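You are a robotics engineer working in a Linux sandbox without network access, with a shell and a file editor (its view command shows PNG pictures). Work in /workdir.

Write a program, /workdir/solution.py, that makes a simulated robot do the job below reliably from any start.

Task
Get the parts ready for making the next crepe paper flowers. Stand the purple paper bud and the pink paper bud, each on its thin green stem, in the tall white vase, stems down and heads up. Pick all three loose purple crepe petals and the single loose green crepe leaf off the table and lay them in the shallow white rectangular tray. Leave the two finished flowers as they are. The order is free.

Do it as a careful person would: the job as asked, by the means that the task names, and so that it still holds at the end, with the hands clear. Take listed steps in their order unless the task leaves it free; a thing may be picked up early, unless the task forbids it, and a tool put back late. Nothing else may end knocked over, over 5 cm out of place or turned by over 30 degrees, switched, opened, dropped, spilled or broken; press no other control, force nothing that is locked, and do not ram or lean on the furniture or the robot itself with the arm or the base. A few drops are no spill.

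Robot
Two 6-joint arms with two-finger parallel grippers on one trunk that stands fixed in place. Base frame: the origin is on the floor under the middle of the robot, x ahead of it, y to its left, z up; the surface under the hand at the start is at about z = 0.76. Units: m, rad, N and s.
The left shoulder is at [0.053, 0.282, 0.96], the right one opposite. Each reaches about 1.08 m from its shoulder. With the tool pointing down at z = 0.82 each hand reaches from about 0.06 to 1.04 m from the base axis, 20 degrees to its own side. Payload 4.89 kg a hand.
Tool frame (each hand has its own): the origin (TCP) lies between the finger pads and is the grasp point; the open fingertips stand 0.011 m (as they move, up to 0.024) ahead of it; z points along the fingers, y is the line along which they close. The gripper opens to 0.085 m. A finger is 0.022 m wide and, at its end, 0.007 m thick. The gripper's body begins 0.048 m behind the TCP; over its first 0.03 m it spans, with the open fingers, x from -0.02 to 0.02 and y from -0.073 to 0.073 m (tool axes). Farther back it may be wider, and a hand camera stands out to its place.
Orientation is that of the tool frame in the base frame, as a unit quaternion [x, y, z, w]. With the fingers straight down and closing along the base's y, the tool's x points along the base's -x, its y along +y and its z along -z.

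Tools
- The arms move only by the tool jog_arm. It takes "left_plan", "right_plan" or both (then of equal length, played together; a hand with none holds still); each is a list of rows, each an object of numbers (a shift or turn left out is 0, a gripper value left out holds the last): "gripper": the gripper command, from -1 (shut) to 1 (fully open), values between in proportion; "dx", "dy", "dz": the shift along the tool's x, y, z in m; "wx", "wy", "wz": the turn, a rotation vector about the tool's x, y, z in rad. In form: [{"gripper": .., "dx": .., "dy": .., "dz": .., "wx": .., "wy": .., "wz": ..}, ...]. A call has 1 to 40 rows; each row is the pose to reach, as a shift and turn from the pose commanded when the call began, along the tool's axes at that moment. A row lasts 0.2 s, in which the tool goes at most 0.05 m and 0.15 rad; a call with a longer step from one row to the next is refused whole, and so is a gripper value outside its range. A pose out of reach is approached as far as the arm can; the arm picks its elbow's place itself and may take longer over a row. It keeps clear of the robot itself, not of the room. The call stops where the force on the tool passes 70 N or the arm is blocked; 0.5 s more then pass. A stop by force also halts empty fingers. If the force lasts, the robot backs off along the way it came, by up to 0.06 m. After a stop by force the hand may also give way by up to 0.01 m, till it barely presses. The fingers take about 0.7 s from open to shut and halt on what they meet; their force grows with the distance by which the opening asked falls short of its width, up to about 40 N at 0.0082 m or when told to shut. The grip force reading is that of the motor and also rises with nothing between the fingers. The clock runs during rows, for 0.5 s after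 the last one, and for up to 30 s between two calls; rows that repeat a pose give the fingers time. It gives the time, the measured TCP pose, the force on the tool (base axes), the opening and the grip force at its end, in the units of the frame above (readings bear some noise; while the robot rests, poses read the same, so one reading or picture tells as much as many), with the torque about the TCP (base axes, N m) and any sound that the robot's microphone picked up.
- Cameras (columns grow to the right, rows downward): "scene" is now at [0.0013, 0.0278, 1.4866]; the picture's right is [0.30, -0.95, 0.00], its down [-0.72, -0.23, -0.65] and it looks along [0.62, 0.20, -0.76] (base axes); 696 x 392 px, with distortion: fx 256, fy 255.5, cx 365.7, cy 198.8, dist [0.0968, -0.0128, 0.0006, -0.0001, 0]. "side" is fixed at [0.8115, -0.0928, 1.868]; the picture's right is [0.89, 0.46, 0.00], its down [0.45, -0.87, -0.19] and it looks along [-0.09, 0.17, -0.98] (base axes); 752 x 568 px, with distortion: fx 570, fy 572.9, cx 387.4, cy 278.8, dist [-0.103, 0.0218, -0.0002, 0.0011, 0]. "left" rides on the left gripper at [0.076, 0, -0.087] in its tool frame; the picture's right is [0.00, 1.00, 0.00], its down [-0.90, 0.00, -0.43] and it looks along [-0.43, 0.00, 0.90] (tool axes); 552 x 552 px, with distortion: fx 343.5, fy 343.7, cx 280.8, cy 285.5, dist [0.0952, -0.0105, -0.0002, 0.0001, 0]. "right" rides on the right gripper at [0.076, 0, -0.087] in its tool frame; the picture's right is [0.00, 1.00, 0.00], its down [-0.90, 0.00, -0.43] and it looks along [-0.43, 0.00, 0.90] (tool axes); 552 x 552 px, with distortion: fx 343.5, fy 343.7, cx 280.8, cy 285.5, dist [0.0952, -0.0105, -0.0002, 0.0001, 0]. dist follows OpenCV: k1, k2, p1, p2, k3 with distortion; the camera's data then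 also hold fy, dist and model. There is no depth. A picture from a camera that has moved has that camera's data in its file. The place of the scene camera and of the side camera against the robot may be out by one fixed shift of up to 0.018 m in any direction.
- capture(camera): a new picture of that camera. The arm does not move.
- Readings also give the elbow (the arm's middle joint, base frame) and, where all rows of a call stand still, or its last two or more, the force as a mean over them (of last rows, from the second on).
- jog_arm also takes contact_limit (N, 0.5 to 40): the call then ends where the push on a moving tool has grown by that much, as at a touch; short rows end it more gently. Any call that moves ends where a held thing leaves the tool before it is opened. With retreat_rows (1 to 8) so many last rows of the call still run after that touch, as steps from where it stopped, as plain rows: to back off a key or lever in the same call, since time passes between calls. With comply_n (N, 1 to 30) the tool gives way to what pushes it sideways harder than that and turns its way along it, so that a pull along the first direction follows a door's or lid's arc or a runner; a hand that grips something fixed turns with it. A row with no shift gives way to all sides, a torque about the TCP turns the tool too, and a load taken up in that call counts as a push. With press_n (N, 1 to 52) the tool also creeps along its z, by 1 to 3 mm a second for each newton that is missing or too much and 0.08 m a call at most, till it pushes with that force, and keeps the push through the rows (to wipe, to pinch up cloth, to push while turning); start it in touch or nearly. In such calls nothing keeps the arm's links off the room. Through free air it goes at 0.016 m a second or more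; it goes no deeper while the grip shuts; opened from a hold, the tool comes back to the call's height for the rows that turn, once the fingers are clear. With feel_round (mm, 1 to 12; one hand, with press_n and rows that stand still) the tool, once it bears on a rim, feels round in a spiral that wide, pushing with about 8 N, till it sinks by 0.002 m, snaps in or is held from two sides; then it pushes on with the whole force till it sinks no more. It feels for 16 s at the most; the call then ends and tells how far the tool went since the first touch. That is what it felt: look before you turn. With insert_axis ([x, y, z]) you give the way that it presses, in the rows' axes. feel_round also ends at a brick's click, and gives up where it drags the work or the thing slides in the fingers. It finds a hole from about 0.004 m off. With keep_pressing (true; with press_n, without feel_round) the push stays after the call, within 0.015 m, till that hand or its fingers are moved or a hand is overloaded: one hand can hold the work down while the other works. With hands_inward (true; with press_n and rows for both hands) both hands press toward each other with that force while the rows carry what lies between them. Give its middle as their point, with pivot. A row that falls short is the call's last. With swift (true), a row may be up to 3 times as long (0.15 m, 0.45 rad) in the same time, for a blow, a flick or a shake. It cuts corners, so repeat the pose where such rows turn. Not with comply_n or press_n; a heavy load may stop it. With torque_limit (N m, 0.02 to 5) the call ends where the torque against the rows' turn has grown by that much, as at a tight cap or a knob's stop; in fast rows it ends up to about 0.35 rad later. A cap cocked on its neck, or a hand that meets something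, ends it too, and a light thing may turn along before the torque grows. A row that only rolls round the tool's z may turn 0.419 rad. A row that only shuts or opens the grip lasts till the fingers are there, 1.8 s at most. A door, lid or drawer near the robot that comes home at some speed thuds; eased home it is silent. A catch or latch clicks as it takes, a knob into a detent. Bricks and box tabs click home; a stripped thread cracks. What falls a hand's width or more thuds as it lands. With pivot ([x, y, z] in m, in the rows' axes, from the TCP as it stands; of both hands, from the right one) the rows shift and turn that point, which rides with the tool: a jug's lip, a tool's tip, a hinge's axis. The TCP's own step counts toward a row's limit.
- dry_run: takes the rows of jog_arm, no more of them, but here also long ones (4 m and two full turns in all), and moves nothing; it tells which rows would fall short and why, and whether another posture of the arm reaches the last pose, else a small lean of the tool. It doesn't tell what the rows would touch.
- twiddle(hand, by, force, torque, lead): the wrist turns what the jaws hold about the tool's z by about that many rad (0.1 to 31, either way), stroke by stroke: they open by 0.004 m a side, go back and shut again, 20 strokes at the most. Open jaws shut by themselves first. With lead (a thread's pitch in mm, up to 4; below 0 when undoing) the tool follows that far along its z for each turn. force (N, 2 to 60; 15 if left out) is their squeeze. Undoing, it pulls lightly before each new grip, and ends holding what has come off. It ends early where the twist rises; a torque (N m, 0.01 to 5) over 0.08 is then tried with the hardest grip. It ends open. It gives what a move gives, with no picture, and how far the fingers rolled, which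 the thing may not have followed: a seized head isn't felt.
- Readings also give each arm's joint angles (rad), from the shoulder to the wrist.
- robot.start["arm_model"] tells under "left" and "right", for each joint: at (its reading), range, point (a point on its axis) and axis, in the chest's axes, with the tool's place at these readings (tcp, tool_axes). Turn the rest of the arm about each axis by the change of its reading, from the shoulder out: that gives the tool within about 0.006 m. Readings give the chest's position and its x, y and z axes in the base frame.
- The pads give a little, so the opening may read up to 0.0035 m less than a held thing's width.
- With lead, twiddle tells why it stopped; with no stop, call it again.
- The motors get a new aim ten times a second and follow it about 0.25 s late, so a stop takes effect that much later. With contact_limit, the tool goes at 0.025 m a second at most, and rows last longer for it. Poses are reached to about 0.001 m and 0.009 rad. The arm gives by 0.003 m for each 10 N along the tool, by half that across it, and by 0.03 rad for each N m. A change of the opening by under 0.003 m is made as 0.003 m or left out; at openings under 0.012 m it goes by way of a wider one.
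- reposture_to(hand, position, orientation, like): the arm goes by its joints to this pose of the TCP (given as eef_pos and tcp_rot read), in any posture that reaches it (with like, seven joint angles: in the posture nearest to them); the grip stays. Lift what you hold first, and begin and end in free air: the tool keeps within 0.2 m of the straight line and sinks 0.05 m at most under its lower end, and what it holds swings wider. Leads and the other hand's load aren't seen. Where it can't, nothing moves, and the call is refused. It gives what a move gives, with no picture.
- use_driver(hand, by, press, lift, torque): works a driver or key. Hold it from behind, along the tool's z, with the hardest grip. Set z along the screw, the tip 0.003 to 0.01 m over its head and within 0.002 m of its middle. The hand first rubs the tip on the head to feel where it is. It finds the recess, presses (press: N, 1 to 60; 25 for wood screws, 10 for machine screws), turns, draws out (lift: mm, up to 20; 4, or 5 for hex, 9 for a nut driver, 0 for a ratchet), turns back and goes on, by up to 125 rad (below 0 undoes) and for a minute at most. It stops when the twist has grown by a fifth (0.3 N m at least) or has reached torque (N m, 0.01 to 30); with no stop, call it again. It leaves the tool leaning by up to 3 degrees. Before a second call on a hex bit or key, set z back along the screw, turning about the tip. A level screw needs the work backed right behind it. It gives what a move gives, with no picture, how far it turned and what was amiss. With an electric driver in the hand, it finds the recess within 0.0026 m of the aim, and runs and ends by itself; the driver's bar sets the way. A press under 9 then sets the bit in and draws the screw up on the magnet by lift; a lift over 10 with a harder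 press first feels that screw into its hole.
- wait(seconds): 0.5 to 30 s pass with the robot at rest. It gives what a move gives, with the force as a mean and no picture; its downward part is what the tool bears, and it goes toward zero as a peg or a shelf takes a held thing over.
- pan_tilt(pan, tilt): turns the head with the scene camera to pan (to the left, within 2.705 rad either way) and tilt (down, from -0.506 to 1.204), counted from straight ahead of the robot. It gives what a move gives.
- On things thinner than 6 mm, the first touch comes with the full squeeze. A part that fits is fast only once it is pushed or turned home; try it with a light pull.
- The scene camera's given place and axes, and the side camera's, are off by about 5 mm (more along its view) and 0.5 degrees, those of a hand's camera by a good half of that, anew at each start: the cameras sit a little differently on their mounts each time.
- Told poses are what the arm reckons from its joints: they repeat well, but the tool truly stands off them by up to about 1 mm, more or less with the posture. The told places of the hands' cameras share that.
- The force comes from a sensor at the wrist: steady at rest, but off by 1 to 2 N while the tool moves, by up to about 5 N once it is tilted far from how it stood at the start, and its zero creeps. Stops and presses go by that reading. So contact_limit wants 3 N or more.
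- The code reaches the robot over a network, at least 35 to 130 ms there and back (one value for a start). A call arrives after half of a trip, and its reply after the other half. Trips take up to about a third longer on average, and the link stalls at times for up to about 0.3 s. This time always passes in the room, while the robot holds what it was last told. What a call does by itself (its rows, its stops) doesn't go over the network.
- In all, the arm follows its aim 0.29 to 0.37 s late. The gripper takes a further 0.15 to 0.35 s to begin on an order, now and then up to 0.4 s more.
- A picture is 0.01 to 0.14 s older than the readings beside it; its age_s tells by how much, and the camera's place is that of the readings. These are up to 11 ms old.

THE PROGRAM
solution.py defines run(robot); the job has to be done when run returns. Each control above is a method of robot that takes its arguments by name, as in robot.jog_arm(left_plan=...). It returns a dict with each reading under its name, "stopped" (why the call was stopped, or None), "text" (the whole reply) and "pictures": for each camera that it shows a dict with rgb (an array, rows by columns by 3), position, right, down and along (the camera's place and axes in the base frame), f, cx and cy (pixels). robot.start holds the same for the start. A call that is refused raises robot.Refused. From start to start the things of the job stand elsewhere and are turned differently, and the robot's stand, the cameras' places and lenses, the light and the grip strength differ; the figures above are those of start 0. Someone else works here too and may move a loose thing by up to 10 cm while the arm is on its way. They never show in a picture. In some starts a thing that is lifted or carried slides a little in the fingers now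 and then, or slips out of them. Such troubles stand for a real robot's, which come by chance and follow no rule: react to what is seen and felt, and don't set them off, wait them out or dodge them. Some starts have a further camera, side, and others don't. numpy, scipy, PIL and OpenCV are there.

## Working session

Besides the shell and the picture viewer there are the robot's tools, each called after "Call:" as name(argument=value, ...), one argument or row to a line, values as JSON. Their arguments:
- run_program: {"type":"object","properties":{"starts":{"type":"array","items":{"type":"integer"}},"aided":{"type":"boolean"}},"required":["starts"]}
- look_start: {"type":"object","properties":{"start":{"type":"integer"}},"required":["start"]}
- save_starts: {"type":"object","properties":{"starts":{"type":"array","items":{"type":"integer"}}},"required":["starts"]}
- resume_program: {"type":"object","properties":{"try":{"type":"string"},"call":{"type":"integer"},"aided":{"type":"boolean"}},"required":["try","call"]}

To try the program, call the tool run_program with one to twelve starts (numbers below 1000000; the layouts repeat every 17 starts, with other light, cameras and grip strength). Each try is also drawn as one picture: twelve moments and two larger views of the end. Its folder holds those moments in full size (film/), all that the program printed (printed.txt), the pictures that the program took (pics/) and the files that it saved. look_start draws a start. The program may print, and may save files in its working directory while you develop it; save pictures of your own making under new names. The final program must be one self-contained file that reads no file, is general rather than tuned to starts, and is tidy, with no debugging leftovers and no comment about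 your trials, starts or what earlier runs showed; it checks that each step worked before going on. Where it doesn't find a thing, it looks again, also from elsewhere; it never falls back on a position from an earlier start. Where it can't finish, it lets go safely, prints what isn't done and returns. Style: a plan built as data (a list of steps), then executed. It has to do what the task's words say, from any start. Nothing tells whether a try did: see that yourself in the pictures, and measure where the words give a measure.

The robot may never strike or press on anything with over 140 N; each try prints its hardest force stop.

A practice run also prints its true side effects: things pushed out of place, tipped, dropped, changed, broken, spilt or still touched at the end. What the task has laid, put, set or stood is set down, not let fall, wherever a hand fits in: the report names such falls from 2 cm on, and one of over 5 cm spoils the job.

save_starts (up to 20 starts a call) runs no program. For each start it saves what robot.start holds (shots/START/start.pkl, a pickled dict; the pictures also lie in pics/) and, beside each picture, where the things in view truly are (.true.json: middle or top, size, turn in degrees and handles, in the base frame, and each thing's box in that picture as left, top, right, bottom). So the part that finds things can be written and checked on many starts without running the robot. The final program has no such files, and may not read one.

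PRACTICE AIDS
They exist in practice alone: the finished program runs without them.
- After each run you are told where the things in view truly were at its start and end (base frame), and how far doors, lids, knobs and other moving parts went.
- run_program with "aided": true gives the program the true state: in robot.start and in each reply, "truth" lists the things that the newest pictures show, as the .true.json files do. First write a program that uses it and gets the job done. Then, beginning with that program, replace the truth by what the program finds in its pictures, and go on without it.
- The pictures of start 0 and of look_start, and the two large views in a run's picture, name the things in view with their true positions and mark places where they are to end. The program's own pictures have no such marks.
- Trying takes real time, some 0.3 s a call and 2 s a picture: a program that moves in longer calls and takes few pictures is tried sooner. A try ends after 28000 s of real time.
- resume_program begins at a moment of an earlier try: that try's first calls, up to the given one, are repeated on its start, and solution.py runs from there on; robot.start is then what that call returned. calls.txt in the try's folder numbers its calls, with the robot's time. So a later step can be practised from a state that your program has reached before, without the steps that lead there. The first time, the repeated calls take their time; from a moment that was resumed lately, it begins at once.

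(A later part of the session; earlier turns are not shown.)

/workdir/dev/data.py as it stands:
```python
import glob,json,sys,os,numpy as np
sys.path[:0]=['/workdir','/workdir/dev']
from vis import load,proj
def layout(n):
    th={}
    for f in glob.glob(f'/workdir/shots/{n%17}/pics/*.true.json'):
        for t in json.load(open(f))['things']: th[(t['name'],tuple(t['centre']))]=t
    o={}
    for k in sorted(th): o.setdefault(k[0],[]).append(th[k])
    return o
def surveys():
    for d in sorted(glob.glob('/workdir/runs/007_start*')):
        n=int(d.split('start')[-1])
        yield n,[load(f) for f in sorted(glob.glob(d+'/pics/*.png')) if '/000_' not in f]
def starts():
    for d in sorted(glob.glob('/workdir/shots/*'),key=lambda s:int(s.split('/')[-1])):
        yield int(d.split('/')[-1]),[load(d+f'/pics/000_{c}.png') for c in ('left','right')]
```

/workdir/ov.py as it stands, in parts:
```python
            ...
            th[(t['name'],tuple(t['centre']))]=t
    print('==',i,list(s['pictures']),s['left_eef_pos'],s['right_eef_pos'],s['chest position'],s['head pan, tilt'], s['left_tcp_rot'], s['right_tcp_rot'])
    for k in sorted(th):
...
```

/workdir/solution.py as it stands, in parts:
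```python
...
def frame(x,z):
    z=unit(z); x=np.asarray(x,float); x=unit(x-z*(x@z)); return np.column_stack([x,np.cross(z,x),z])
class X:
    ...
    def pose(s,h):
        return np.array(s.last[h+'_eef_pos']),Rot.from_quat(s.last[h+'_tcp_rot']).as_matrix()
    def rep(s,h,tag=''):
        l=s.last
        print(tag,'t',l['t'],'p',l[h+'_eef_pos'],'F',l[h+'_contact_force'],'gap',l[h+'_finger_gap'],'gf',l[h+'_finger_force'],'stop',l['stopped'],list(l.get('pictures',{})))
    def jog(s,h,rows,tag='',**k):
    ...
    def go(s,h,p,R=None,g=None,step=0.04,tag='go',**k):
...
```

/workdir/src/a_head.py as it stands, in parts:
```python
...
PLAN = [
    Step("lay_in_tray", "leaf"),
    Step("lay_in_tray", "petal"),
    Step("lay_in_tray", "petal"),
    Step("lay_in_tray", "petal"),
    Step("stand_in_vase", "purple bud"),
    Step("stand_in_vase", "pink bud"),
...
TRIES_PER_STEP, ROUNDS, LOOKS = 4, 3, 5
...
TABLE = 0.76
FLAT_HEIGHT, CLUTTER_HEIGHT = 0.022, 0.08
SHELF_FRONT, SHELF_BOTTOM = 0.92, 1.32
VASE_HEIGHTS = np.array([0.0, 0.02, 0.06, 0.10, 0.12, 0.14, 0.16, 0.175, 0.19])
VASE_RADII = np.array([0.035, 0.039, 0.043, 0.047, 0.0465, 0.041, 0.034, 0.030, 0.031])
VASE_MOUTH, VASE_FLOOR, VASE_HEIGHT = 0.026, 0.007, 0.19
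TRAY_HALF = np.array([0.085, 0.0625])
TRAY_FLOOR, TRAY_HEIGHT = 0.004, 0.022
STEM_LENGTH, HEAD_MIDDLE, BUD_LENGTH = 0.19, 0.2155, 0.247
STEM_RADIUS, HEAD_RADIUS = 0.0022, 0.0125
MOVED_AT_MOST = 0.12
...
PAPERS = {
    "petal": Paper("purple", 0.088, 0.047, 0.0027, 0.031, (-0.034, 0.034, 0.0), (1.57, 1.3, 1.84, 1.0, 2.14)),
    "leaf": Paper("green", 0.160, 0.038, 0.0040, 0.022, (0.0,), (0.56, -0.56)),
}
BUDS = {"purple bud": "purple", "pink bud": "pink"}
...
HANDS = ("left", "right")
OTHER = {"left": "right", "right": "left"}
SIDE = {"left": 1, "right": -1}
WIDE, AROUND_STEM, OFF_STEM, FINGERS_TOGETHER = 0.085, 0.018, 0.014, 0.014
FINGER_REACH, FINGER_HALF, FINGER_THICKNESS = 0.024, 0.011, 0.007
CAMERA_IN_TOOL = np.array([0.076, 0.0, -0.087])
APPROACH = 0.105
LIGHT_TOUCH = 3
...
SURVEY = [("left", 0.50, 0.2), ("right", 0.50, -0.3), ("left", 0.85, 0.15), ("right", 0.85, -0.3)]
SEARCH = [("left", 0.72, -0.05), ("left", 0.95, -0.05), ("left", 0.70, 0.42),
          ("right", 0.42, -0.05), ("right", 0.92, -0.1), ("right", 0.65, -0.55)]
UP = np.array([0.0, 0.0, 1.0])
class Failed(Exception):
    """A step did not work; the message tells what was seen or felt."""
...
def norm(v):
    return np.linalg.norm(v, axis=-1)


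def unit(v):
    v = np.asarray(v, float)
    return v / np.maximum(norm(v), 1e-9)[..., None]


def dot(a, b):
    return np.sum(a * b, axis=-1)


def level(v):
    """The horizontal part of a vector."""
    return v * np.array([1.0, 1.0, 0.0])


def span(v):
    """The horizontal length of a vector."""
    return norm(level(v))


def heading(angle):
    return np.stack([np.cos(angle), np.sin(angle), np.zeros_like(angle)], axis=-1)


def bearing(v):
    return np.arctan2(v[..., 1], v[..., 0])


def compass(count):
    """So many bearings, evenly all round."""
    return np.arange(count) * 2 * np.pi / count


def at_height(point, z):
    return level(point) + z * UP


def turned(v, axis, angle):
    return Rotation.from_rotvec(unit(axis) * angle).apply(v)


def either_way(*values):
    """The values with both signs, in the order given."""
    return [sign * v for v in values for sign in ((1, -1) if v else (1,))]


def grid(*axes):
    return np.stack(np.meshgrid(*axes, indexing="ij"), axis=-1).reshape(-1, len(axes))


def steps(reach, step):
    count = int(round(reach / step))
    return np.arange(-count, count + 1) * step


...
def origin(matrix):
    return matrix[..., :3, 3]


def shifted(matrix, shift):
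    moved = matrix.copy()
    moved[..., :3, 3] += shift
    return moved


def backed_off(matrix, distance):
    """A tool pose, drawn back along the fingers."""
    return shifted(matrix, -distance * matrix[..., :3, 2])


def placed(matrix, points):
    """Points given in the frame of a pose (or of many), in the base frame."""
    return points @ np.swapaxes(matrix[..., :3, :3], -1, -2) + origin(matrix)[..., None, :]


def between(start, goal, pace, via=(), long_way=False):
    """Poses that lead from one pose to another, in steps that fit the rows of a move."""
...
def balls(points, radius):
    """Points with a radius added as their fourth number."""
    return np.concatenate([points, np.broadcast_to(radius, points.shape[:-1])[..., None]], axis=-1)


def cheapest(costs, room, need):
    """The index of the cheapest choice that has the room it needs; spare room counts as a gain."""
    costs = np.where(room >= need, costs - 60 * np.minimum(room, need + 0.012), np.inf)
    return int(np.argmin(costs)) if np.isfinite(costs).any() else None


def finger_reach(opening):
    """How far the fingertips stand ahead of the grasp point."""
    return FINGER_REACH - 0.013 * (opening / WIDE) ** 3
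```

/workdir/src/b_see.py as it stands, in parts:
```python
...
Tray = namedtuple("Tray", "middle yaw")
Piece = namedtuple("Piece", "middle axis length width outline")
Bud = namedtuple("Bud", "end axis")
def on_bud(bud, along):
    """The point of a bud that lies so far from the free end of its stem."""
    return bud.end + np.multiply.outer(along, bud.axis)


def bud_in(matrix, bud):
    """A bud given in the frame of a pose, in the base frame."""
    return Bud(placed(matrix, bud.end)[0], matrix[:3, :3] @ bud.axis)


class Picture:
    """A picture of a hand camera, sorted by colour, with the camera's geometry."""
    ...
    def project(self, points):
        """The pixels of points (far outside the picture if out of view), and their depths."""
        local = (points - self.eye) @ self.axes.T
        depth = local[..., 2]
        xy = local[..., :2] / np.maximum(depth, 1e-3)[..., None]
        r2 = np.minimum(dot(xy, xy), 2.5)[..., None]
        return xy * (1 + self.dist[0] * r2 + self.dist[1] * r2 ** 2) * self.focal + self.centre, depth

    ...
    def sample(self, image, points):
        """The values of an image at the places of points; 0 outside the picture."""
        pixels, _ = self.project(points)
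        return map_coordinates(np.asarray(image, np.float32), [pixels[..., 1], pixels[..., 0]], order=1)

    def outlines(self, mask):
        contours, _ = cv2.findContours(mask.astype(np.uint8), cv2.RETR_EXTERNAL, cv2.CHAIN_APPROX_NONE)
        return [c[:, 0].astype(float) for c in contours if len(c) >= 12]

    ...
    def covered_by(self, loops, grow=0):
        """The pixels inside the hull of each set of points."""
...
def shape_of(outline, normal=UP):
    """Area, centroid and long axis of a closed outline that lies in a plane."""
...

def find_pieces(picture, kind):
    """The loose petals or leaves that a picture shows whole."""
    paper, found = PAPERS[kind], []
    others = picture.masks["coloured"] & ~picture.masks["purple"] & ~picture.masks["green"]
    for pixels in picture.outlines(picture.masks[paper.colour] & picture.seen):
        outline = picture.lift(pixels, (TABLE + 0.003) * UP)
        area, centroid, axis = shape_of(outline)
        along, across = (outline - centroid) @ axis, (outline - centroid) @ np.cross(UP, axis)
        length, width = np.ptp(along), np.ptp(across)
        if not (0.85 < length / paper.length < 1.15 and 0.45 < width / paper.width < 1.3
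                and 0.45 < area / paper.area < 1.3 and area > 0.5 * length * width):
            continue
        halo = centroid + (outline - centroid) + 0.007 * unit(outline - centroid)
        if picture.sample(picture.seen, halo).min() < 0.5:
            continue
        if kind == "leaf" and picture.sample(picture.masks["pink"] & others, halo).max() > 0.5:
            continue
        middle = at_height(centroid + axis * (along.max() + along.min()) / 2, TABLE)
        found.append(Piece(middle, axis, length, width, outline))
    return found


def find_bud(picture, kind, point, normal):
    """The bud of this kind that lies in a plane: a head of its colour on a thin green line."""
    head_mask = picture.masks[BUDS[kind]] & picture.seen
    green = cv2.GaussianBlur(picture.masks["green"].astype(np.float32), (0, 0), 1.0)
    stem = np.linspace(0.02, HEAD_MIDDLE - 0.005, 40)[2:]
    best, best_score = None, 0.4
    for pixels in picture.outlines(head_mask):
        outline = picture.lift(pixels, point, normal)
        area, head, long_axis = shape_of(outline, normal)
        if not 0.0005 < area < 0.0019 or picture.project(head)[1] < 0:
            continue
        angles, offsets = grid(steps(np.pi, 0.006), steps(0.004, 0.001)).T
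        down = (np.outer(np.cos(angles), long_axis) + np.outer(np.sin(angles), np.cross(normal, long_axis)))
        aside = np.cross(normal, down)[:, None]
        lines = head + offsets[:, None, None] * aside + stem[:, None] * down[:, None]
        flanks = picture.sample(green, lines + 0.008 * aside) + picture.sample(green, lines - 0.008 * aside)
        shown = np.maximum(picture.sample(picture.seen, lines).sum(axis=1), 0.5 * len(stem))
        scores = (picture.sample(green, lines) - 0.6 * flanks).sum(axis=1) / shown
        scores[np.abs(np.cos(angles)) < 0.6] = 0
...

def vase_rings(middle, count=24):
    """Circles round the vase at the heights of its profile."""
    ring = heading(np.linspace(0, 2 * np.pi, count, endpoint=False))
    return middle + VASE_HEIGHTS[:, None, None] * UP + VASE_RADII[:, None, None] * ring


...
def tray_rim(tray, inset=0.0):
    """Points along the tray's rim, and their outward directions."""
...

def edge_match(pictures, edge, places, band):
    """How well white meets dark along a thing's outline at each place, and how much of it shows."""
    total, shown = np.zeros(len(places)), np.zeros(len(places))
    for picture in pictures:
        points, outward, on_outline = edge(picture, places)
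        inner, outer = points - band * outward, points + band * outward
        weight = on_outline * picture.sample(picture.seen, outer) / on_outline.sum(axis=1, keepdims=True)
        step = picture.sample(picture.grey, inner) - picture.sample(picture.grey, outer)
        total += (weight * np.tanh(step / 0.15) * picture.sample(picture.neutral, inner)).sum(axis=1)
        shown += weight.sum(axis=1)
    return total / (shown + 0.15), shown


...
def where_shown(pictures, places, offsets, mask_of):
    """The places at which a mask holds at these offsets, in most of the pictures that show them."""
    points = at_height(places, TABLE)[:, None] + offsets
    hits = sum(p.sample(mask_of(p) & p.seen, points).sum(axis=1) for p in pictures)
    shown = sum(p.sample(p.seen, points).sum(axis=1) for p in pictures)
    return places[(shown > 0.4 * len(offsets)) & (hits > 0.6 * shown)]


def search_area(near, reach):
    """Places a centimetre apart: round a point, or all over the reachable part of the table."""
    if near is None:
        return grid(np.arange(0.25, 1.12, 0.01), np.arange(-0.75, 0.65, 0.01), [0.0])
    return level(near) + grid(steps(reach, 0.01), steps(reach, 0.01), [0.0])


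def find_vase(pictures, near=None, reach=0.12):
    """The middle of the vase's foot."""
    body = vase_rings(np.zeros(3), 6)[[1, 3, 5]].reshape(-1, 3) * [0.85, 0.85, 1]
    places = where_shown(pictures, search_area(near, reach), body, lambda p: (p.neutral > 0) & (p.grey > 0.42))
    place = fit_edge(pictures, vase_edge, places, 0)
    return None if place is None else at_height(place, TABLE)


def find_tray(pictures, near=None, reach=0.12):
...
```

View /tmp/m.png

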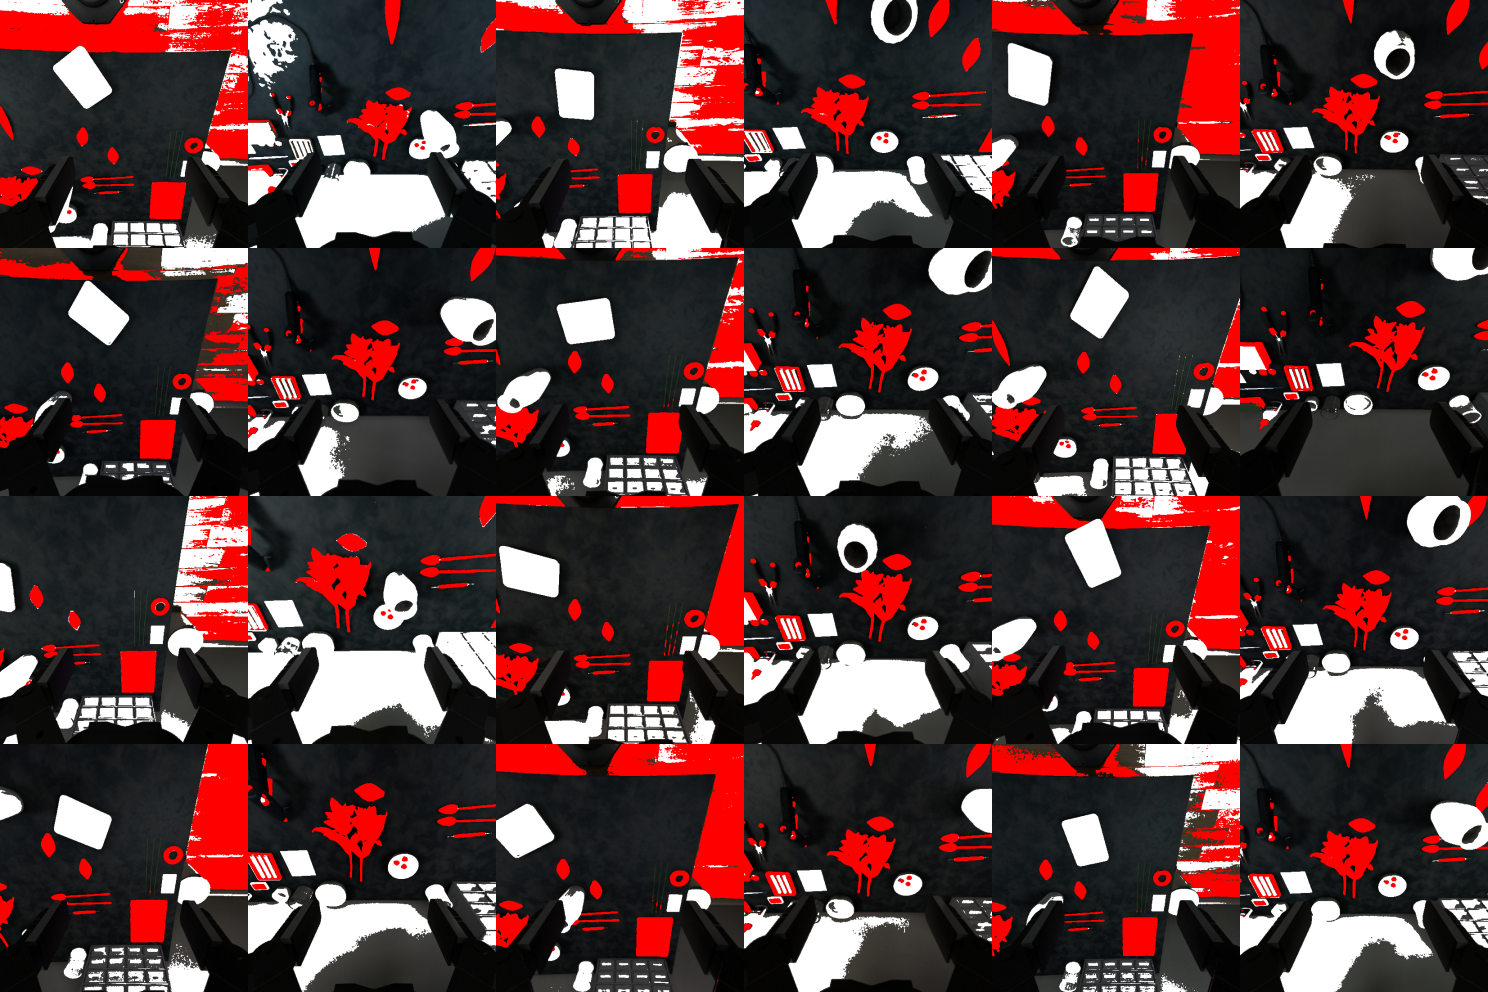

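```bash
cd /workdir && python3 - <<'E'
s=open('/workdir/src/b_see.py').read()
a=s.index('def find_pieces'); b=s.index('def vase_rings')
s=s[:a]+'''def find_pieces(picture, kind):
    """The loose petals or leaves that a picture shows whole."""
    paper, found = PAPERS[kind], []
    for pixels in picture.outlines(picture.masks[paper.colour] & picture.seen):
        outline = picture.lift(pixels, (TABLE + 0.002) * UP)
        area, centroid, axis = shape_of(outline)
        along, across = (outline - centroid) @ axis, (outline - centroid) @ np.cross(UP, axis)
        length, width = np.ptp(along), np.ptp(across)
        if not (0.85 < length / paper.length < 1.15 and 0.6 < width / paper.width < 1.3
                and 0.6 < area / paper.area < 1.3 and area > 0.5 * length * width):
            continue
        halo = outline + 0.006 * unit(outline - centroid)
        if picture.sample(picture.seen, halo).min() < 0.5 or picture.sample(picture.masks["pink"], halo).mean() > 0.2:
            continue
        middle = at_height(centroid + axis * (along.max() + along.min()) / 2, TABLE)
        found.append(Piece(middle, axis, length, width, outline))
    return found


def find_buds(picture, kind, point, normal):
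    """The buds of this kind in a plane, the clearest first: a head of its colour on a green line."""
    green = cv2.GaussianBlur(picture.masks["green"].astype(np.float32), (0, 0), 1.0)
    stem = np.linspace(0.03, HEAD_MIDDLE - 0.005, 40)
    angles, offsets = grid(np.add.outer([0, np.pi], steps(0.5, 0.006)).ravel(), steps(0.004, 0.001)).T
    found = []
    for pixels in picture.outlines(picture.masks[BUDS[kind]] & picture.seen):
        outline = picture.lift(pixels, point, normal)
        area, head, long_axis = shape_of(outline, normal)
        if not (0.0005 < area < 0.0019 and 0.04 < np.ptp(outline @ long_axis) < 0.075 and picture.project(head)[1] > 0):
            continue
        down = np.outer(np.cos(angles), long_axis) + np.outer(np.sin(angles), np.cross(normal, long_axis))
        aside = np.cross(normal, down)[:, None]
        lines = head + offsets[:, None, None] * aside + stem[:, None] * down[:, None]
        flanks = picture.sample(green, lines + 0.008 * aside) + picture.sample(green, lines - 0.008 * aside)
        shown = np.maximum(picture.sample(picture.seen, lines).sum(axis=1), 0.5 * len(stem))
        scores = (picture.sample(green, lines) - 0.6 * flanks).sum(axis=1) / shown
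        k = np.argmax(scores)
        if scores[k] > 0.4:
            found.append((scores[k], Bud(head + offsets[k] * aside[k, 0] + HEAD_MIDDLE * down[k], -down[k])))
    return [bud for _, bud in sorted(found, key=lambda pair: -pair[0])]


def find_lying_buds(picture, kind):
    """The buds of this kind that rest on the table, on the head and on the end of the stem."""
    found = []
    for bud in find_buds(picture, kind, (TABLE + 0.009) * UP, UP):
        end, head = picture.project(on_bud(bud, [0.0, HEAD_MIDDLE]))[0]
        end, head = picture.lift(end, (TABLE + STEM_RADIUS) * UP), picture.lift(head, (TABLE + 0.011) * UP)
        found.append(Bud(head - HEAD_MIDDLE * unit(head - end), unit(head - end)))
    return found


def find_loose(picture, kind):
    return find_pieces(picture, kind) if kind in PAPERS else find_lying_buds(picture, kind)


def outline_of(thing):
    """Points round a piece, or along a bud."""
    return thing.outline if isinstance(thing, Piece) else on_bud(thing, np.linspace(0, BUD_LENGTH, 9))


def middle_of(thing):
    return thing.middle if isinstance(thing, Piece) else on_bud(thing, BUD_LENGTH / 2)


def find_held_piece(picture, kind, tool):
    """How far along the tool's x the middle of the piece between the fingers lies; None if none is there."""
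    paper = PAPERS[kind]
    along = steps(0.12, 0.002)
    strip = placed(tool, grid(along, steps(0.006, 0.003), [FINGER_REACH - 0.002]))
    covered = picture.sample(picture.masks[paper.colour], strip).reshape(len(along), -1).max(axis=1) > 0.5
    covered |= np.abs(along) <= 0.022
    ahead, behind = along[~covered & (along > 0)], along[~covered & (along < 0)]
    front, back = ahead.min(initial=0.12), behind.max(initial=-0.12)
    if front - back < 0.8 * paper.length or back > -0.026:
        return None
    return (front + back) / 2 if front - back < 1.2 * paper.length else 0.0


def find_head(pictures, kind, vase):
    """Where the head of a bud stands over the vase's mouth, counted from its foot; two pictures must agree."""
    places = grid(steps(0.045, 0.003), steps(0.045, 0.003), VASE_FLOOR + HEAD_MIDDLE + steps(0.009, 0.003))
    points = vase + places[:, None] + np.outer(steps(0.012, 0.006), UP)
    cover = np.sort([p.sample(p.masks[BUDS[kind]], points).mean(axis=1) for p in pictures], axis=0)[-2]
    return places[cover > 0.9 * cover.max()].mean(axis=0) if cover.max() > 0.55 else None


'''+s[b:]
s=s.replace("weight = on_outline * picture.sample(picture.seen, outer)","weight = on_outline * picture.sample(picture.clear, outer)")
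s=s.replace("hits = sum(p.sample(mask_of(p) & p.seen, points).sum(axis=1) for p in pictures)\n    shown = sum(p.sample(p.seen, points).sum(axis=1) for p in pictures)\n    return places[(shown > 0.4 * len(offsets))","hits = sum(p.sample(mask_of(p) & p.clear, points).sum(axis=1) for p in pictures)\n    shown = sum(p.sample(p.clear, points).sum(axis=1) for p in pictures)\n    return places[(shown > 0.15 * len(offsets))")
s=s.replace("def search_area(near, reach):","def search_area(near):").replace("grid(steps(reach, 0.01), steps(reach, 0.01), [0.0])","grid(steps(MOVED_AT_MOST, 0.01), steps(MOVED_AT_MOST, 0.01), [0.0])")
s=s.replace(", near=None, reach=0.12)",", near=None)").replace("search_area(near, reach)","search_area(near)")
s+='''
def in_tray(tray, points, inset=0.0):
    """Which points lie within the tray's rim."""
    local = (points - tray.middle) @ heading(tray.yaw + np.array([0, np.pi / 2])).T
    return np.all(np.abs(local) < TRAY_HALF - inset, axis=-1)


class Clutter:
    """What a picture from above shows round a thing: flat things, and bulky ones such as the flowers."""

    def __init__(self, picture, tray, own_outline=None):
        self.picture = picture
        things = picture.masks["coloured"] | picture.masks["white"]
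        if own_outline is not None:
            things &= ~picture.covered_by([own_outline], 3)
        flat = picture.covered_by([tray_rim(tray, -0.012)[0]] + [p.outline for p in find_pieces(picture, "leaf")], 3)
        flat |= picture.masks["purple"]
        bulky = cv2.morphologyEx((things & ~flat).astype(np.uint8), cv2.MORPH_OPEN, np.ones((13, 13), np.uint8))
        bulky = (cv2.dilate(bulky, np.ones((25, 25), np.uint8)) > 0) & things & ~flat
        self.layers = [(cv2.distanceTransform((~mask).astype(np.uint8), cv2.DIST_L2, 5), height)
                       for mask, height in ((things, FLAT_HEIGHT), (bulky, CLUTTER_HEIGHT))]

    def room(self, spheres):
        """How far each ball stays from these things."""
        centres, gaps = spheres[..., :3], []
        pixels, depth = self.picture.project(centres)
        for distances, height in self.layers:
            aside = map_coordinates(distances, [pixels[..., 1], pixels[..., 0]], order=1, mode="nearest")
            gaps.append(np.maximum(aside * depth / self.picture.focal[0], centres[..., 2] - TABLE - height))
        return np.min(gaps, axis=0) - spheres[..., 3]


class Scene:
    """What is known of the table: the vase, the buds in it, the tray and the loose things."""

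    def __init__(self):
        self.vase = self.tray = None
        self.heads, self.loose = {}, {}

    def read(self, pictures):
        """Find everything anew. What more pictures show comes first."""
        self.vase, self.tray = find_vase(pictures), find_tray(pictures)
        for kind in (*PAPERS, *BUDS):
            sightings = [thing for picture in pictures for thing in find_loose(picture, kind)]
            middles = np.array([middle_of(thing) for thing in sightings]).reshape(-1, 3)
            same = cdist(middles, middles) < 0.03
            self.loose[kind] = [sightings[k] for k in np.argsort(-same.sum(axis=1), kind="stable")
                                if not same[k, :k].any() and not self.is_laid(sightings[k])]

    def is_laid(self, thing):
        return isinstance(thing, Piece) and self.tray is not None and in_tray(self.tray, thing.outline).mean() > 0.9

    def follow_vase(self, picture):
        """Keep track of the vase, if a picture shows most of it."""
        found = None if self.vase is None else find_vase([picture], self.vase)
        if found is not None and edge_match([picture], vase_edge, found[None], 0.004)[1][0] > 0.6:
            self.vase = found

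    def room(self, spheres, slack=0.0):
        """How far each ball stays from the shelf, the vase and its buds. Slack allows for a vase that was moved."""
        centres = spheres[..., :3]
        gaps = [np.maximum(SHELF_FRONT - centres[..., 0], SHELF_BOTTOM - centres[..., 2])]
        height = centres[..., 2] - TABLE
        above = height - (VASE_FLOOR + BUD_LENGTH if slack and self.heads else VASE_HEIGHT)
        if self.vase is None:
            gaps.append(above)
        else:
            aside = span(centres - self.vase) - np.interp(height, VASE_HEIGHTS, VASE_RADII) - slack
            gaps.append(np.where(np.minimum(aside, above) > 0, np.hypot(aside, above), np.maximum(aside, above)))
            gaps += [norm(centres - self.vase - head) - 0.025 for head in self.heads.values()]
        return np.min(gaps, axis=0) - spheres[..., 3]


'''
open('/workdir/src/b_see.py','w').write(s)
E
cat > src/c_move.py <<'E'
# ---------------------------------------------------------------- moving

# What a hand holds, and how: for a bud, the bud in the tool frame; for a piece, its shift along x.
Load = namedtuple("Load", "kind grip")


def hand_balls(opening):
    """Balls that cover a gripper and its camera, in the tool frame."""
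    half, tip = opening / 2, finger_reach(opening)
    pad = balls(grid([-0.006, 0.006], [half + 0.003], tip - np.array([0.006, 0.016, 0.026])), 0.006)
    links = [[0, half + 0.012, tip - 0.044, 0.016], [0, half / 2 + 0.031, -0.044, 0.018],
             [0, half / 4 + 0.043, -0.067, 0.021]]
    body = [[0, 0, -0.08, 0.034], [-0.036, 0, -0.097, 0.027], [0.045, 0, -0.1, 0.025], [0.078, 0, -0.095, 0.028]]
    shaft = balls(grid([0.0], [0.0], [-0.115, -0.15, -0.19]), 0.042)
    finger = np.vstack([pad, links])
    return np.vstack([finger, finger * [1, -1, 1, 1], body, shaft])


def load_balls(load):
    """Balls that cover what a hand holds, in the tool frame."""
    if load is None:
        return np.zeros((0, 4))
    if load.kind in PAPERS:
        along = load.grip + np.linspace(-0.42, 0.42, 7) * PAPERS[load.kind].length
        return balls(grid(along, [0.0], [FINGER_REACH - 0.004]), 0.017)
    return np.vstack([balls(on_bud(load.grip, np.arange(0, STEM_LENGTH, 0.015)), STEM_RADIUS),
                      balls(on_bud(load.grip, HEAD_MIDDLE + steps(0.018, 0.018)), HEAD_RADIUS)])


class Arm:
    """The links of one arm, elbow up, with their lengths taken from the robot's own model."""

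    def __init__(self, model, chest):
        points, normal = np.array(model["point"]) + chest, np.array(model["axis"][1])
        pointing = np.array(model["tool_axes"][2])
        self.base = at_height(points[0], points[1, 2])
        self.offsets = (points - self.base) @ normal
        flat = points - np.outer(self.offsets, normal)
        self.upper, self.fore = norm(flat[3] - flat[1]), norm(flat[4] - flat[3])
        self.wrist = (points[6] - points[5]) @ unit(np.cross(pointing, normal))
        self.tool = (np.array(model["tcp"]) + chest - points[5]) @ pointing

    def links(self, poses):
        """Balls that cover the forearm and wrist at tool poses, and which poses are well within reach."""
        pointing = poses[:, :3, 2]
        hub = origin(poses) - self.tool * pointing
        out = span(hub - self.base)
        swing = bearing(hub - self.base) - np.arcsin(np.clip(self.offsets[5] / out, -1, 1))
        ahead, normal = heading(swing), heading(swing + np.pi / 2)
        link = unit(np.cross(pointing, normal))
        wrist = hub - self.wrist * link
        far, high = dot(wrist - self.base, ahead), wrist[:, 2] - self.base[2]
        cosine = (far ** 2 + high ** 2 - self.upper ** 2 - self.fore ** 2) / (2 * self.upper * self.fore)
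        bend = np.arccos(np.clip(cosine, -1, 1))
        lean = np.arctan2(far, high) - np.arctan2(self.fore * np.sin(bend), self.upper + self.fore * np.cos(bend))
        droop = np.arctan2(dot(link, ahead), link[:, 2])
        reached = ((bend > 0.28) & (bend < 2.6) & (droop > -0.3) & (droop < 2.15) & (out > 0.27)
                   & (lean + bend + np.pi / 2 - droop < 4.45) & (np.abs(dot(pointing, normal)) < 0.9)
                   & (dot(poses[:, :3, 0], link) < 0.982))
        elbow = self.base + self.upper * (np.sin(lean)[:, None] * ahead + np.cos(lean)[:, None] * UP)
        fore_end = wrist + (self.offsets[4] - self.offsets[5]) * normal
        forearm = [elbow + part * (fore_end - elbow) for part in np.linspace(0, 1, 6)]
        return balls(np.stack([hub, wrist, (wrist + fore_end) / 2, *forearm], axis=1), 0.062), reached


class Rig:
    """The two arms with their cameras: moves that are checked before and after."""

    def __init__(self, robot, scene):
        self.robot, self.scene, self.reading = robot, scene, robot.start
        chest = np.array(robot.start["chest position"])
        self.arms = {hand: Arm(robot.start["arm_model"][hand], chest) for hand in HANDS}
        self.loads = dict.fromkeys(HANDS)

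    def pose(self, hand):
        axes = Rotation.from_quat(self.reading[hand + "_tcp_rot"]).as_matrix()
        return pose(np.array(self.reading[hand + "_eef_pos"]), axes[:, 0], axes[:, 2])

    def opening(self, hand):
        return self.reading[hand + "_finger_gap"]

    def body(self, hand, poses, opening=None):
        """Balls that cover an arm, its hand and its load at each pose, and which poses are within reach."""
        opening = self.opening(hand) if opening is None else opening
        local = np.vstack([hand_balls(opening), load_balls(self.loads[hand])])
        links, reached = self.arms[hand].links(poses)
        return np.concatenate([balls(placed(poses, local[:, :3]), local[:, 3]), links], axis=1), reached

    def body_now(self, hand):
        return self.body(hand, self.pose(hand)[None])[0][0]

    def room(self, hand, poses, opening=None, clutter=None, slack=0.0, alone=False):
        """How far an arm stays from everything else at each pose; -1 where it is out of reach."""
        spheres, reached = self.body(hand, poses, opening)
        gaps = self.scene.room(spheres, slack)
        if slack:
            gaps[spheres[..., 2] - spheres[..., 3] < TABLE + CLUTTER_HEIGHT] = -1
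        if clutter is not None:
            gaps = np.minimum(gaps, clutter.room(spheres))
        if not alone:
            other = self.body_now(OTHER[hand])
            apart = (cdist(spheres[..., :3].reshape(-1, 3), other[:, :3]) - other[:, 3]).min(axis=1)
            gaps = np.minimum(gaps, apart.reshape(gaps.shape) - spheres[..., 3])
        return np.where(reached, gaps.min(axis=1), -1)

    def room_to_approach(self, hand, poses, opening=None, clutter=None):
        """The least room on the way to each pose, along the fingers."""
        return np.min([self.room(hand, backed_off(poses, part * APPROACH), opening, clutter, alone=True)
                       for part in (0, 0.3, 0.6, 1)], axis=0)

    def twist(self, hand, poses):
        """How far each pose has the camera turned from the side of the arm's own base."""
        return np.arccos(np.clip(dot(poses[:, :3, 0], unit(level(self.arms[hand].base - origin(poses)))), -1, 1))

    def see(self, hand):
        self.reading = self.robot.capture(camera=hand)
        load = load_balls(self.loads[hand])
        in_the_way = np.vstack([self.body_now(OTHER[hand]), balls(placed(self.pose(hand), load[:, :3]), load[:, 3])])
        return Picture(self.reading["pictures"][hand], self.opening(hand), in_the_way)

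    def jog(self, hand, rows, **options):
        self.reading = self.robot.jog_arm(**{hand + "_plan": rows}, **options)
        return self.reading["stopped"]

    def follow(self, hand, poses, opening=None, **options):
        """Lead a hand through poses. Returns why the robot stopped early, if it did."""
        jaws = {} if opening is None else {"gripper": 2 * opening / WIDE - 1}
        for first in range(0, len(poses), 22):
            local = np.linalg.inv(self.pose(hand)) @ poses[first:first + 22]
            numbers = np.hstack([origin(local), Rotation.from_matrix(local[:, :3, :3]).as_rotvec()])
            rows = [dict(zip(("dx", "dy", "dz", "wx", "wy", "wz"), row), **jaws) for row in numbers.tolist()]
            if self.jog(hand, rows, **options):
                return self.reading["stopped"]
        return None

    def pass_through(self, hand, poses, opening=None, **options):
        stopped = self.follow(hand, poses, opening, **options)
        if stopped or norm(origin(self.pose(hand)) - origin(poses[-1])) > 0.012:
            raise Failed(f"the {hand} hand did not get to its place ({stopped or 'it fell short'})")

    def move(self, hand, goal, opening=None, pace=0.025, **options):
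        """Go straight to a pose."""
        self.pass_through(hand, between(self.pose(hand), goal, pace), opening, **options)

    def feel(self, hand, goal):
        """Go slowly toward a pose, up to a light touch. Returns how far is left to go."""
        self.follow(hand, between(self.pose(hand), goal, 0.0045), contact_limit=LIGHT_TOUCH)
        return norm(origin(self.pose(hand)) - origin(goal))

    def set_jaws(self, hand, opening, stages=1, **options):
        widths = np.linspace(min(self.opening(hand), WIDE), opening, stages + 1)[1:]
        self.jog(hand, [{"gripper": 2 * width / WIDE - 1} for width in widths.tolist()], **options)

    def way_out(self, hand, start, height, opening):
        """A pose in free air, at least so high, that a short straight move from a pose leads to."""
        rise = max(height - start[2, 3], 0.0) * UP
        aside = np.vstack([np.zeros(3)] + [far * heading(compass(8)) for far in (0.06, 0.12, 0.18)])
        ends = shifted(np.repeat(start[None], len(aside), axis=0), rise + aside)
        need = min(self.room(hand, start[None], opening)[0], 0.02) - 0.004
        for end in ends[self.room(hand, ends, opening, slack=0.1) > 0.02]:
            if self.room(hand, between(start, end, 0.02), opening).min() >= need:
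                return end
        return None

    def routes(self, hand, goal, opening):
        """Ways to a pose that may be free, each as three legs: out, across and in."""
        start, pace = self.pose(hand), 0.035 if self.loads[hand] else 0.045
        for height in TABLE + np.array([0.12, 0.24, 0.32, 0.42, 0.5]):
            first, last = (self.way_out(hand, end, height, opening) for end in (start, goal))
            if first is None or last is None:
                continue
            halfway = (origin(first) + origin(last)) / 2
            vias = [()] + [[halfway + far * way] for far in (0.1, 0.2) for way in heading(compass(6))]
            for via, long_way in product(vias, (False, True)):
                across = between(first, last, pace, via, long_way)
                yield between(start, first, pace), across, between(last, goal, pace)

    def travel(self, hand, goal, opening=None):
        """Go to a pose by the shortest free way. A load is not carried over the vase's mouth."""
        widest = max(self.opening(hand), opening or 0.0)
        routes = sorted(self.routes(hand, goal, widest), key=lambda legs: sum(map(len, legs)))
        for legs in routes:
            across = legs[1]
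            if self.room(hand, across, widest, slack=0.1).min() < 0.018:
                continue
            if self.loads[hand] and self.scene.vase is not None:
                from_vase = span(origin(across) - self.scene.vase)
                if from_vase.min() < min(0.12, from_vase[0], from_vase[-1]) - 0.01:
                    continue
            for leg in legs:
                if len(leg) > 1 or not np.allclose(leg[0], self.pose(hand), atol=0.004):
                    self.pass_through(hand, leg, opening)
            return
        raise Failed(f"the {hand} hand has no free way")

    def park(self, hand):
        self.travel(hand, pose([0.42, 0.5 * SIDE[hand], TABLE + 0.46], [-1.0, 0.0, 0.0], -UP))

    def look(self, hand, targets, sights, distance):
        """Take a picture of points, along the first of the lines of sight that is within reach and not blocked."""
        middle = (targets.min(axis=0) + targets.max(axis=0)) / 2
        eyes = middle - distance * sights
        camera = pose(eyes, unit(level(self.arms[hand].base - middle)) - UP, sights)
        poses = camera @ pose(np.zeros(3), [1.0, 0.0, 0.0], [0.17, 0.0, 1.0])
        poses = shifted(poses, -poses[:, :3, :3] @ CAMERA_IN_TOOL)
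        rays = eyes[:, None, None] + np.linspace(0.2, 0.96, 20)[:, None, None] * (targets - eyes[:, None, None])
        blocked = (self.scene.room(balls(rays, 0.006)).min(axis=1) < 0).mean(axis=1)
        opening = None if self.loads[hand] else WIDE
        room = self.room(hand, poses, opening)
        k = cheapest(np.linspace(0, 2, len(poses)) + 3 * (blocked > 0) + 5 * blocked, room, 0.025)
        if k is None:
            raise Failed(f"the {hand} hand has no place to look from")
        self.travel(hand, poses[k], opening)
        return self.see(hand)

    def look_down(self, hand, targets, distance=0.38):
        tilted = [np.tan(tilt) * heading(compass(8)) - UP for tilt in (0.12, 0.24, 0.36, 0.5)]
        return self.look(hand, targets, unit(np.vstack([-UP, *tilted])), distance)


E
cat > src/d_job.py <<'E'
# ---------------------------------------------------------------- choosing grasps

def on_table(point, x, z, opening):
    """The tool pose whose fingertips just touch the table, with the fingers' line through a point."""
    tool = pose(point, x, z)
    tips = grid([-FINGER_HALF, FINGER_HALF], either_way(opening / 2 + FINGER_THICKNESS), [finger_reach(opening)])
    return backed_off(tool, (placed(tool, tips)[:, 2].min() - TABLE) / tool[2, 2])


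def around(piece):
    """The opening with which the fingers come down beside a piece."""
    return piece.width + 0.014


def plan_squeeze(rig, hand, piece, clutter, need=0.004):
    """The pose in which upright fingers stand at both edges of a piece; None if there is no room."""
    turns = np.array(list(product(either_way(0, 0.15), (0, np.pi))))
    poses = np.array([on_table(piece.middle, turned(piece.axis, UP, turn), -UP, around(piece))
                      for turn in turns.sum(axis=1)])
    room = rig.room_to_approach(hand, poses, around(piece), clutter)
    k = cheapest(5 * np.abs(turns[:, 0]) + 0.1 * rig.twist(hand, poses), room, need)
    return None if k is None else poses[k]


def plan_slide(rig, hand, piece, clutter):
    """Where the fingertips bear on a piece, and the shift that takes it to where it can be squeezed."""
    across = np.cross(UP, piece.axis)
    spots = [(0, 0)] + [(0, v) for v in either_way(0.22 * piece.width)] + [(u, 0) for u in either_way(0.22 * piece.length)]
    choices = np.array([(*spot, turn, lean) for spot, turn, lean in product(spots, compass(12), either_way(0, 0.2, 0.4))])
    poses = np.array([on_table(piece.middle + u * piece.axis + v * across, turned(piece.axis, UP, turn),
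                               np.tan(lean) * turned(piece.axis, UP, turn) - UP, FINGERS_TOGETHER)
                      for u, v, turn, lean in choices])
    costs = 15 * norm(choices[:, :2]) + 1.5 * np.abs(choices[:, 3]) + 0.1 * rig.twist(hand, poses)
    at_start = rig.room_to_approach(hand, poses, FINGERS_TOGETHER, clutter)
    edge_room = lambda shift: clutter.room(balls(piece.outline + shift, 0.004))
    for far in (0.04, 0.06, 0.08, 0.11):
        options = []
        for shift in far * heading(compass(16)):
            moved = piece._replace(middle=piece.middle + shift)
            rubs = max(np.mean(edge_room(part * shift) < 0) for part in (0.33, 0.66, 1))
            if rubs > np.mean(edge_room(0) < 0) or plan_squeeze(rig, hand, moved, clutter, 0.014) is None:
                continue
            room = np.min([at_start, rig.room(hand, shifted(poses, shift / 2), FINGERS_TOGETHER, clutter, alone=True),
                           rig.room_to_approach(hand, shifted(poses, shift), FINGERS_TOGETHER, clutter)], axis=0)
            k = cheapest(costs, room, 0.002)
            if k is not None:
                options.append((costs[k] - 60 * min(room[k], 0.014) - 10 * min(edge_room(shift).min(), 0.05), k, shift))
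        if options:
            _, k, shift = min(options, key=lambda option: option[0])
            return poses[k], shift
    raise Failed("there is no room to take the piece or to slide it clear")


def plan_laying(rig, hand, tray, count):
    """The pose in which the held piece rests in the tray, beside so many others of its kind."""
    kind, slid = rig.loads[hand]
    paper = PAPERS[kind]
    spot = tray.middle + paper.shifts[count % len(paper.shifts)] * heading(tray.yaw)
    leans = np.vstack([np.zeros(3), 0.22 * heading(compass(4))])
    poses, costs = [], []
    for (rank, turn), flip, lean in product(enumerate(paper.turns), (0, np.pi), leans):
        axis = heading(tray.yaw + turn + flip)
        poses.append(shifted(on_table(spot - slid * axis, axis, lean - UP, paper.arch), (TRAY_FLOOR + 0.004) * UP))
        costs.append(0.5 * abs(np.sin(turn) - np.sin(paper.turns[0])) + 0.05 * rank + 6 * norm(lean))
    poses = np.array(poses)
    turning = np.abs(np.arccos(np.clip(poses[:, :3, 0] @ rig.pose(hand)[:3, 0], -1, 1)))
    room = rig.room_to_approach(hand, poses, paper.width + 0.006)
    k = cheapest(np.array(costs) + 0.1 * rig.twist(hand, poses) + 0.2 * turning, room, 0.005)
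    if k is None:
        raise Failed("there is no room for the hand at the tray")
    return poses[k]


def plan_stem_grasp(rig, hand, bud, clutter):
    """The pose in which the fingertips stand on the table astride a stem, the camera toward its end."""
    choices = np.array(list(product((0.118, 0.1, 0.08, 0.06), either_way(0, 0.09, 0.18, 0.27, 0.36), either_way(0, 0.25))))
    axis = unit(level(bud.axis))
    poses = np.array([on_table(on_bud(bud, along), -axis, turned(np.tan(pitch) * axis - UP, axis, roll), AROUND_STEM)
                      for along, roll, pitch in choices])
    room = rig.room_to_approach(hand, poses, AROUND_STEM, clutter)
    k = cheapest(np.abs(choices - choices[0]) @ [10, 4, 2], room, 0.004)
    return None if k is None else poses[k]


def grip_at(along, pitch):
    """A bud in the tool frame, held at this point of its stem by fingers that slant toward the stem's end."""
    axis = -np.array([np.cos(pitch), 0.0, np.sin(pitch)])
    return Bud(np.array([0.0, 0.0, 0.013]) - along * axis, axis)


LOW_GRIP, HIGH_GRIP = grip_at(0.11, 0.0), grip_at(0.169, np.pi / 4)


def held_at(grip):
    """How far from the end of its stem a bud passes between the fingers."""
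    return -grip.end[0] / grip.axis[0]


def holding(grip, bud, facing):
    """The tool pose that holds a bud so, with the fingers pointing this way round its stem."""
    return pose(bud.end, facing, bud.axis) @ np.linalg.inv(pose(grip.end, UP, grip.axis))


def grip_seen(tool, bud):
    """A bud in the frame of the tool that holds it, midway between the fingers."""
    end, axis = bud_in(np.linalg.inv(tool), bud)
    return Bud(end * [1, 0, 1], unit(axis * [1, 0, 1]))


def plan_handover(rig, giver, new_grip):
    """The pose in which one hand offers its bud upright, and the way that the other hand faces to take it."""
    taker, grip = OTHER[giver], rig.loads[giver].grip
    places = grid([0.62, 0.55, 0.69], either_way(0, 0.08, 0.16), TABLE + np.array([0.29, 0.25, 0.34]))
    facings = {hand: heading(-SIDE[hand] * 0.96) for hand in HANDS}
    offers = holding(grip, Bud(places, UP), facings[giver])
    takes = holding(new_grip, Bud(places, UP), facings[taker])
    room = np.min([rig.room(hand, backed_off(poses, back), WIDE, slack=0.05, alone=True)
                   for hand, poses in ((giver, offers), (taker, takes)) for back in (0, 0.13)], axis=0)
    nearest = np.minimum(span(places - rig.scene.vase), span(places - rig.scene.tray.middle))
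    k = cheapest(2 * norm(places - places[0]) - 5 * np.minimum(nearest, 0.18), room, 0.02)
    if k is None:
        raise Failed("there is no room to pass the bud from hand to hand")
    return offers[k], facings[taker]


def sunk_in_vase(grip, vase, facing, side):
    """The bud leaning a little to one side, as deep in the vase as the fingers' room in the mouth allows."""
    aside = side * np.cross(UP, facing)
    axis = unit(UP + 0.04 * facing + 0.07 * aside)
    mouth = vase + VASE_HEIGHT * UP
    rim = mouth + VASE_MOUTH * heading(compass(48))
    size = [FINGER_HALF, OFF_STEM / 2 + FINGER_THICKNESS, FINGER_REACH]
    for depth in np.arange(VASE_HEIGHT - VASE_FLOOR - 0.002, 0, -0.002):
        bud = Bud(mouth + 0.006 * facing + 0.001 * aside - depth * axis, axis)
        local = placed(np.linalg.inv(holding(grip, bud, facing)), rim)
        if (np.column_stack([np.abs(local[:, :2]), local[:, 2]]) - size).max(axis=1).min() > 0.003:
            break
    return bud


def over_vase(bud, depth):
    """A bud that stands in the vase, drawn out along its stem till its end is so far below the rim."""
    return Bud(on_bud(bud, (TABLE + VASE_HEIGHT - depth - bud.end[2]) / bud.axis[2]), bud.axis)


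def plan_insertion(rig, hand, grip):
    """The way to face and the side to lean to, away from a bud that is in the vase already; None if out of reach."""
    scene, options = rig.scene, []
    straight = bearing(scene.vase - rig.arms[hand].base)
    for turn, side in product(either_way(0, 0.25, 0.5, 0.75, 1.0), (1, -1)):
        facing = heading(straight + turn)
        bud = sunk_in_vase(grip, scene.vase, facing, side)
        low, high = holding(grip, bud, facing), holding(grip, over_vase(bud, -0.025), facing)
        stand_off = shifted(high, -0.14 * facing)
        links, reached = rig.arms[hand].links(np.array([low, backed_off(low, APPROACH), high, stand_off]))
        if not reached.all() or scene.room(links).min() < 0.02:
            continue
        own = np.vstack([hand_balls(OFF_STEM), load_balls(Load("purple bud", grip))])
        own = np.vstack([balls(placed(tool, own[:, :3]), own[:, 3]) for tool in (low, shifted(low, 0.04 * UP))])
        gap = min([np.min(norm(own[:, :3] - scene.vase - head) - own[:, 3]) - HEAD_RADIUS
                   for head in scene.heads.values()] + [0.008])
        options.append((abs(turn) - 150 * gap, facing, side))
    return min(options, key=lambda option: option[0])[1:] if options else None


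# ---------------------------------------------------------------- the job

class Job:
    """The steps of the plan. Each looks before it acts, checks what it did, and raises Failed if that is amiss."""

    def __init__(self, robot):
        self.scene = Scene()
        self.rig = Rig(robot, self.scene)
        self.laid = Counter()
        self.surveyed = False

    # Finding things

    def survey(self, wanted=None):
        """Look over the table, and from further places till the vase, the tray and a wanted thing are found."""
        scene, rig = self.scene, self.rig
        pictures = [rig.look_down(hand, np.array([[x, y, TABLE]]), 0.55) for hand, x, y in SURVEY]
        scene.read(pictures)
        for hand, x, y in SEARCH:
            if scene.vase is not None and scene.tray is not None and (wanted is None or scene.loose[wanted]):
                break
            rig.park(OTHER[hand])
            pictures.append(rig.look_down(hand, np.array([[x, y, TABLE]]), 0.48))
            scene.read(pictures)
        if scene.vase is None or scene.tray is None:
            raise Failed("the vase and the tray are not both to be seen")
        self.surveyed = True

    def next_loose(self, kind):
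        if not (self.surveyed and self.scene.loose[kind]):
            self.survey(kind)
        if not self.scene.loose[kind]:
            raise Failed(f"no loose {kind} is to be seen")
        return self.scene.loose[kind].pop(0)

    def find_again(self, picture, kind, thing, within):
        near = [found for found in find_loose(picture, kind)
                if span(middle_of(found) - middle_of(thing)) < within and not self.scene.is_laid(found)]
        return min(near, key=lambda found: span(middle_of(found) - middle_of(thing)), default=None)

    def look_closer(self, hand, kind, thing):
        """A loose thing as it lies now, and what is round it."""
        picture = self.rig.look_down(hand, outline_of(thing)[::max(len(outline_of(thing)) // 8, 1)])
        self.scene.follow_vase(picture)
        thing = self.find_again(picture, kind, thing, MOVED_AT_MOST)
        if thing is None:
            raise Failed(f"the {kind} is no longer where it was")
        own = thing.outline if kind in PAPERS else outline_of(thing)[:, None] + 0.005 * heading(compass(4))
        return thing, Clutter(picture, self.scene.tray, own.reshape(-1, 3))

    def land(self, hand, tool):
        """Bring the fingertips down on the table."""
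        self.rig.move(hand, backed_off(tool, 0.016))
        below = backed_off(tool, -0.008)
        if self.rig.feel(hand, below) > 0.0125 and self.rig.feel(hand, below) > 0.016:
            raise Failed("the fingers met something above the table")

    def lift(self, hand):
        self.rig.move(hand, backed_off(self.rig.pose(hand), APPROACH), pace=0.02)

    # Petals and the leaf

    def lay_in_tray(self, kind):
        piece = self.next_loose(kind)
        hand = min(HANDS, key=lambda hand: span(piece.middle - self.rig.arms[hand].base))
        self.rig.park(OTHER[hand])
        self.take_piece(hand, kind, piece)
        self.lay_piece(hand, kind)
        self.laid[kind] += 1

    def take_piece(self, hand, kind, piece):
        rig = self.rig
        for _ in range(LOOKS):
            piece, clutter = self.look_closer(hand, kind, piece)
            tool, slide = plan_squeeze(rig, hand, piece, clutter), None
            if tool is None:
                tool, slide = plan_slide(rig, hand, piece, clutter)
            rig.travel(hand, backed_off(tool, APPROACH), around(piece))
            closer = self.find_again(rig.see(hand), kind, piece, 0.012)
            if closer is None:
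                continue
            tool = shifted(tool, closer.middle - piece.middle)
            if slide is None:
                return self.squeeze(hand, kind, tool)
            self.slide(hand, tool, slide)
            piece = piece._replace(middle=piece.middle + slide, outline=piece.outline + slide)
        raise Failed(f"the {kind} does not come to lie where it can be taken")

    def slide(self, hand, tool, shift):
        self.rig.set_jaws(hand, FINGERS_TOGETHER)
        self.land(hand, tool)
        start = self.rig.pose(hand)
        self.rig.move(hand, shifted(start, shift), pace=0.01, press_n=LIGHT_TOUCH, insert_axis=(-start[2, :3]).tolist())
        self.lift(hand)

    def squeeze(self, hand, kind, tool):
        self.land(hand, tool)
        self.rig.set_jaws(hand, PAPERS[kind].arch, stages=5, press_n=LIGHT_TOUCH)
        self.rig.loads[hand] = Load(kind, 0.0)
        self.lift(hand)
        self.check_piece(hand, self.rig.see(hand))

    def check_piece(self, hand, picture):
        kind = self.rig.loads[hand].kind
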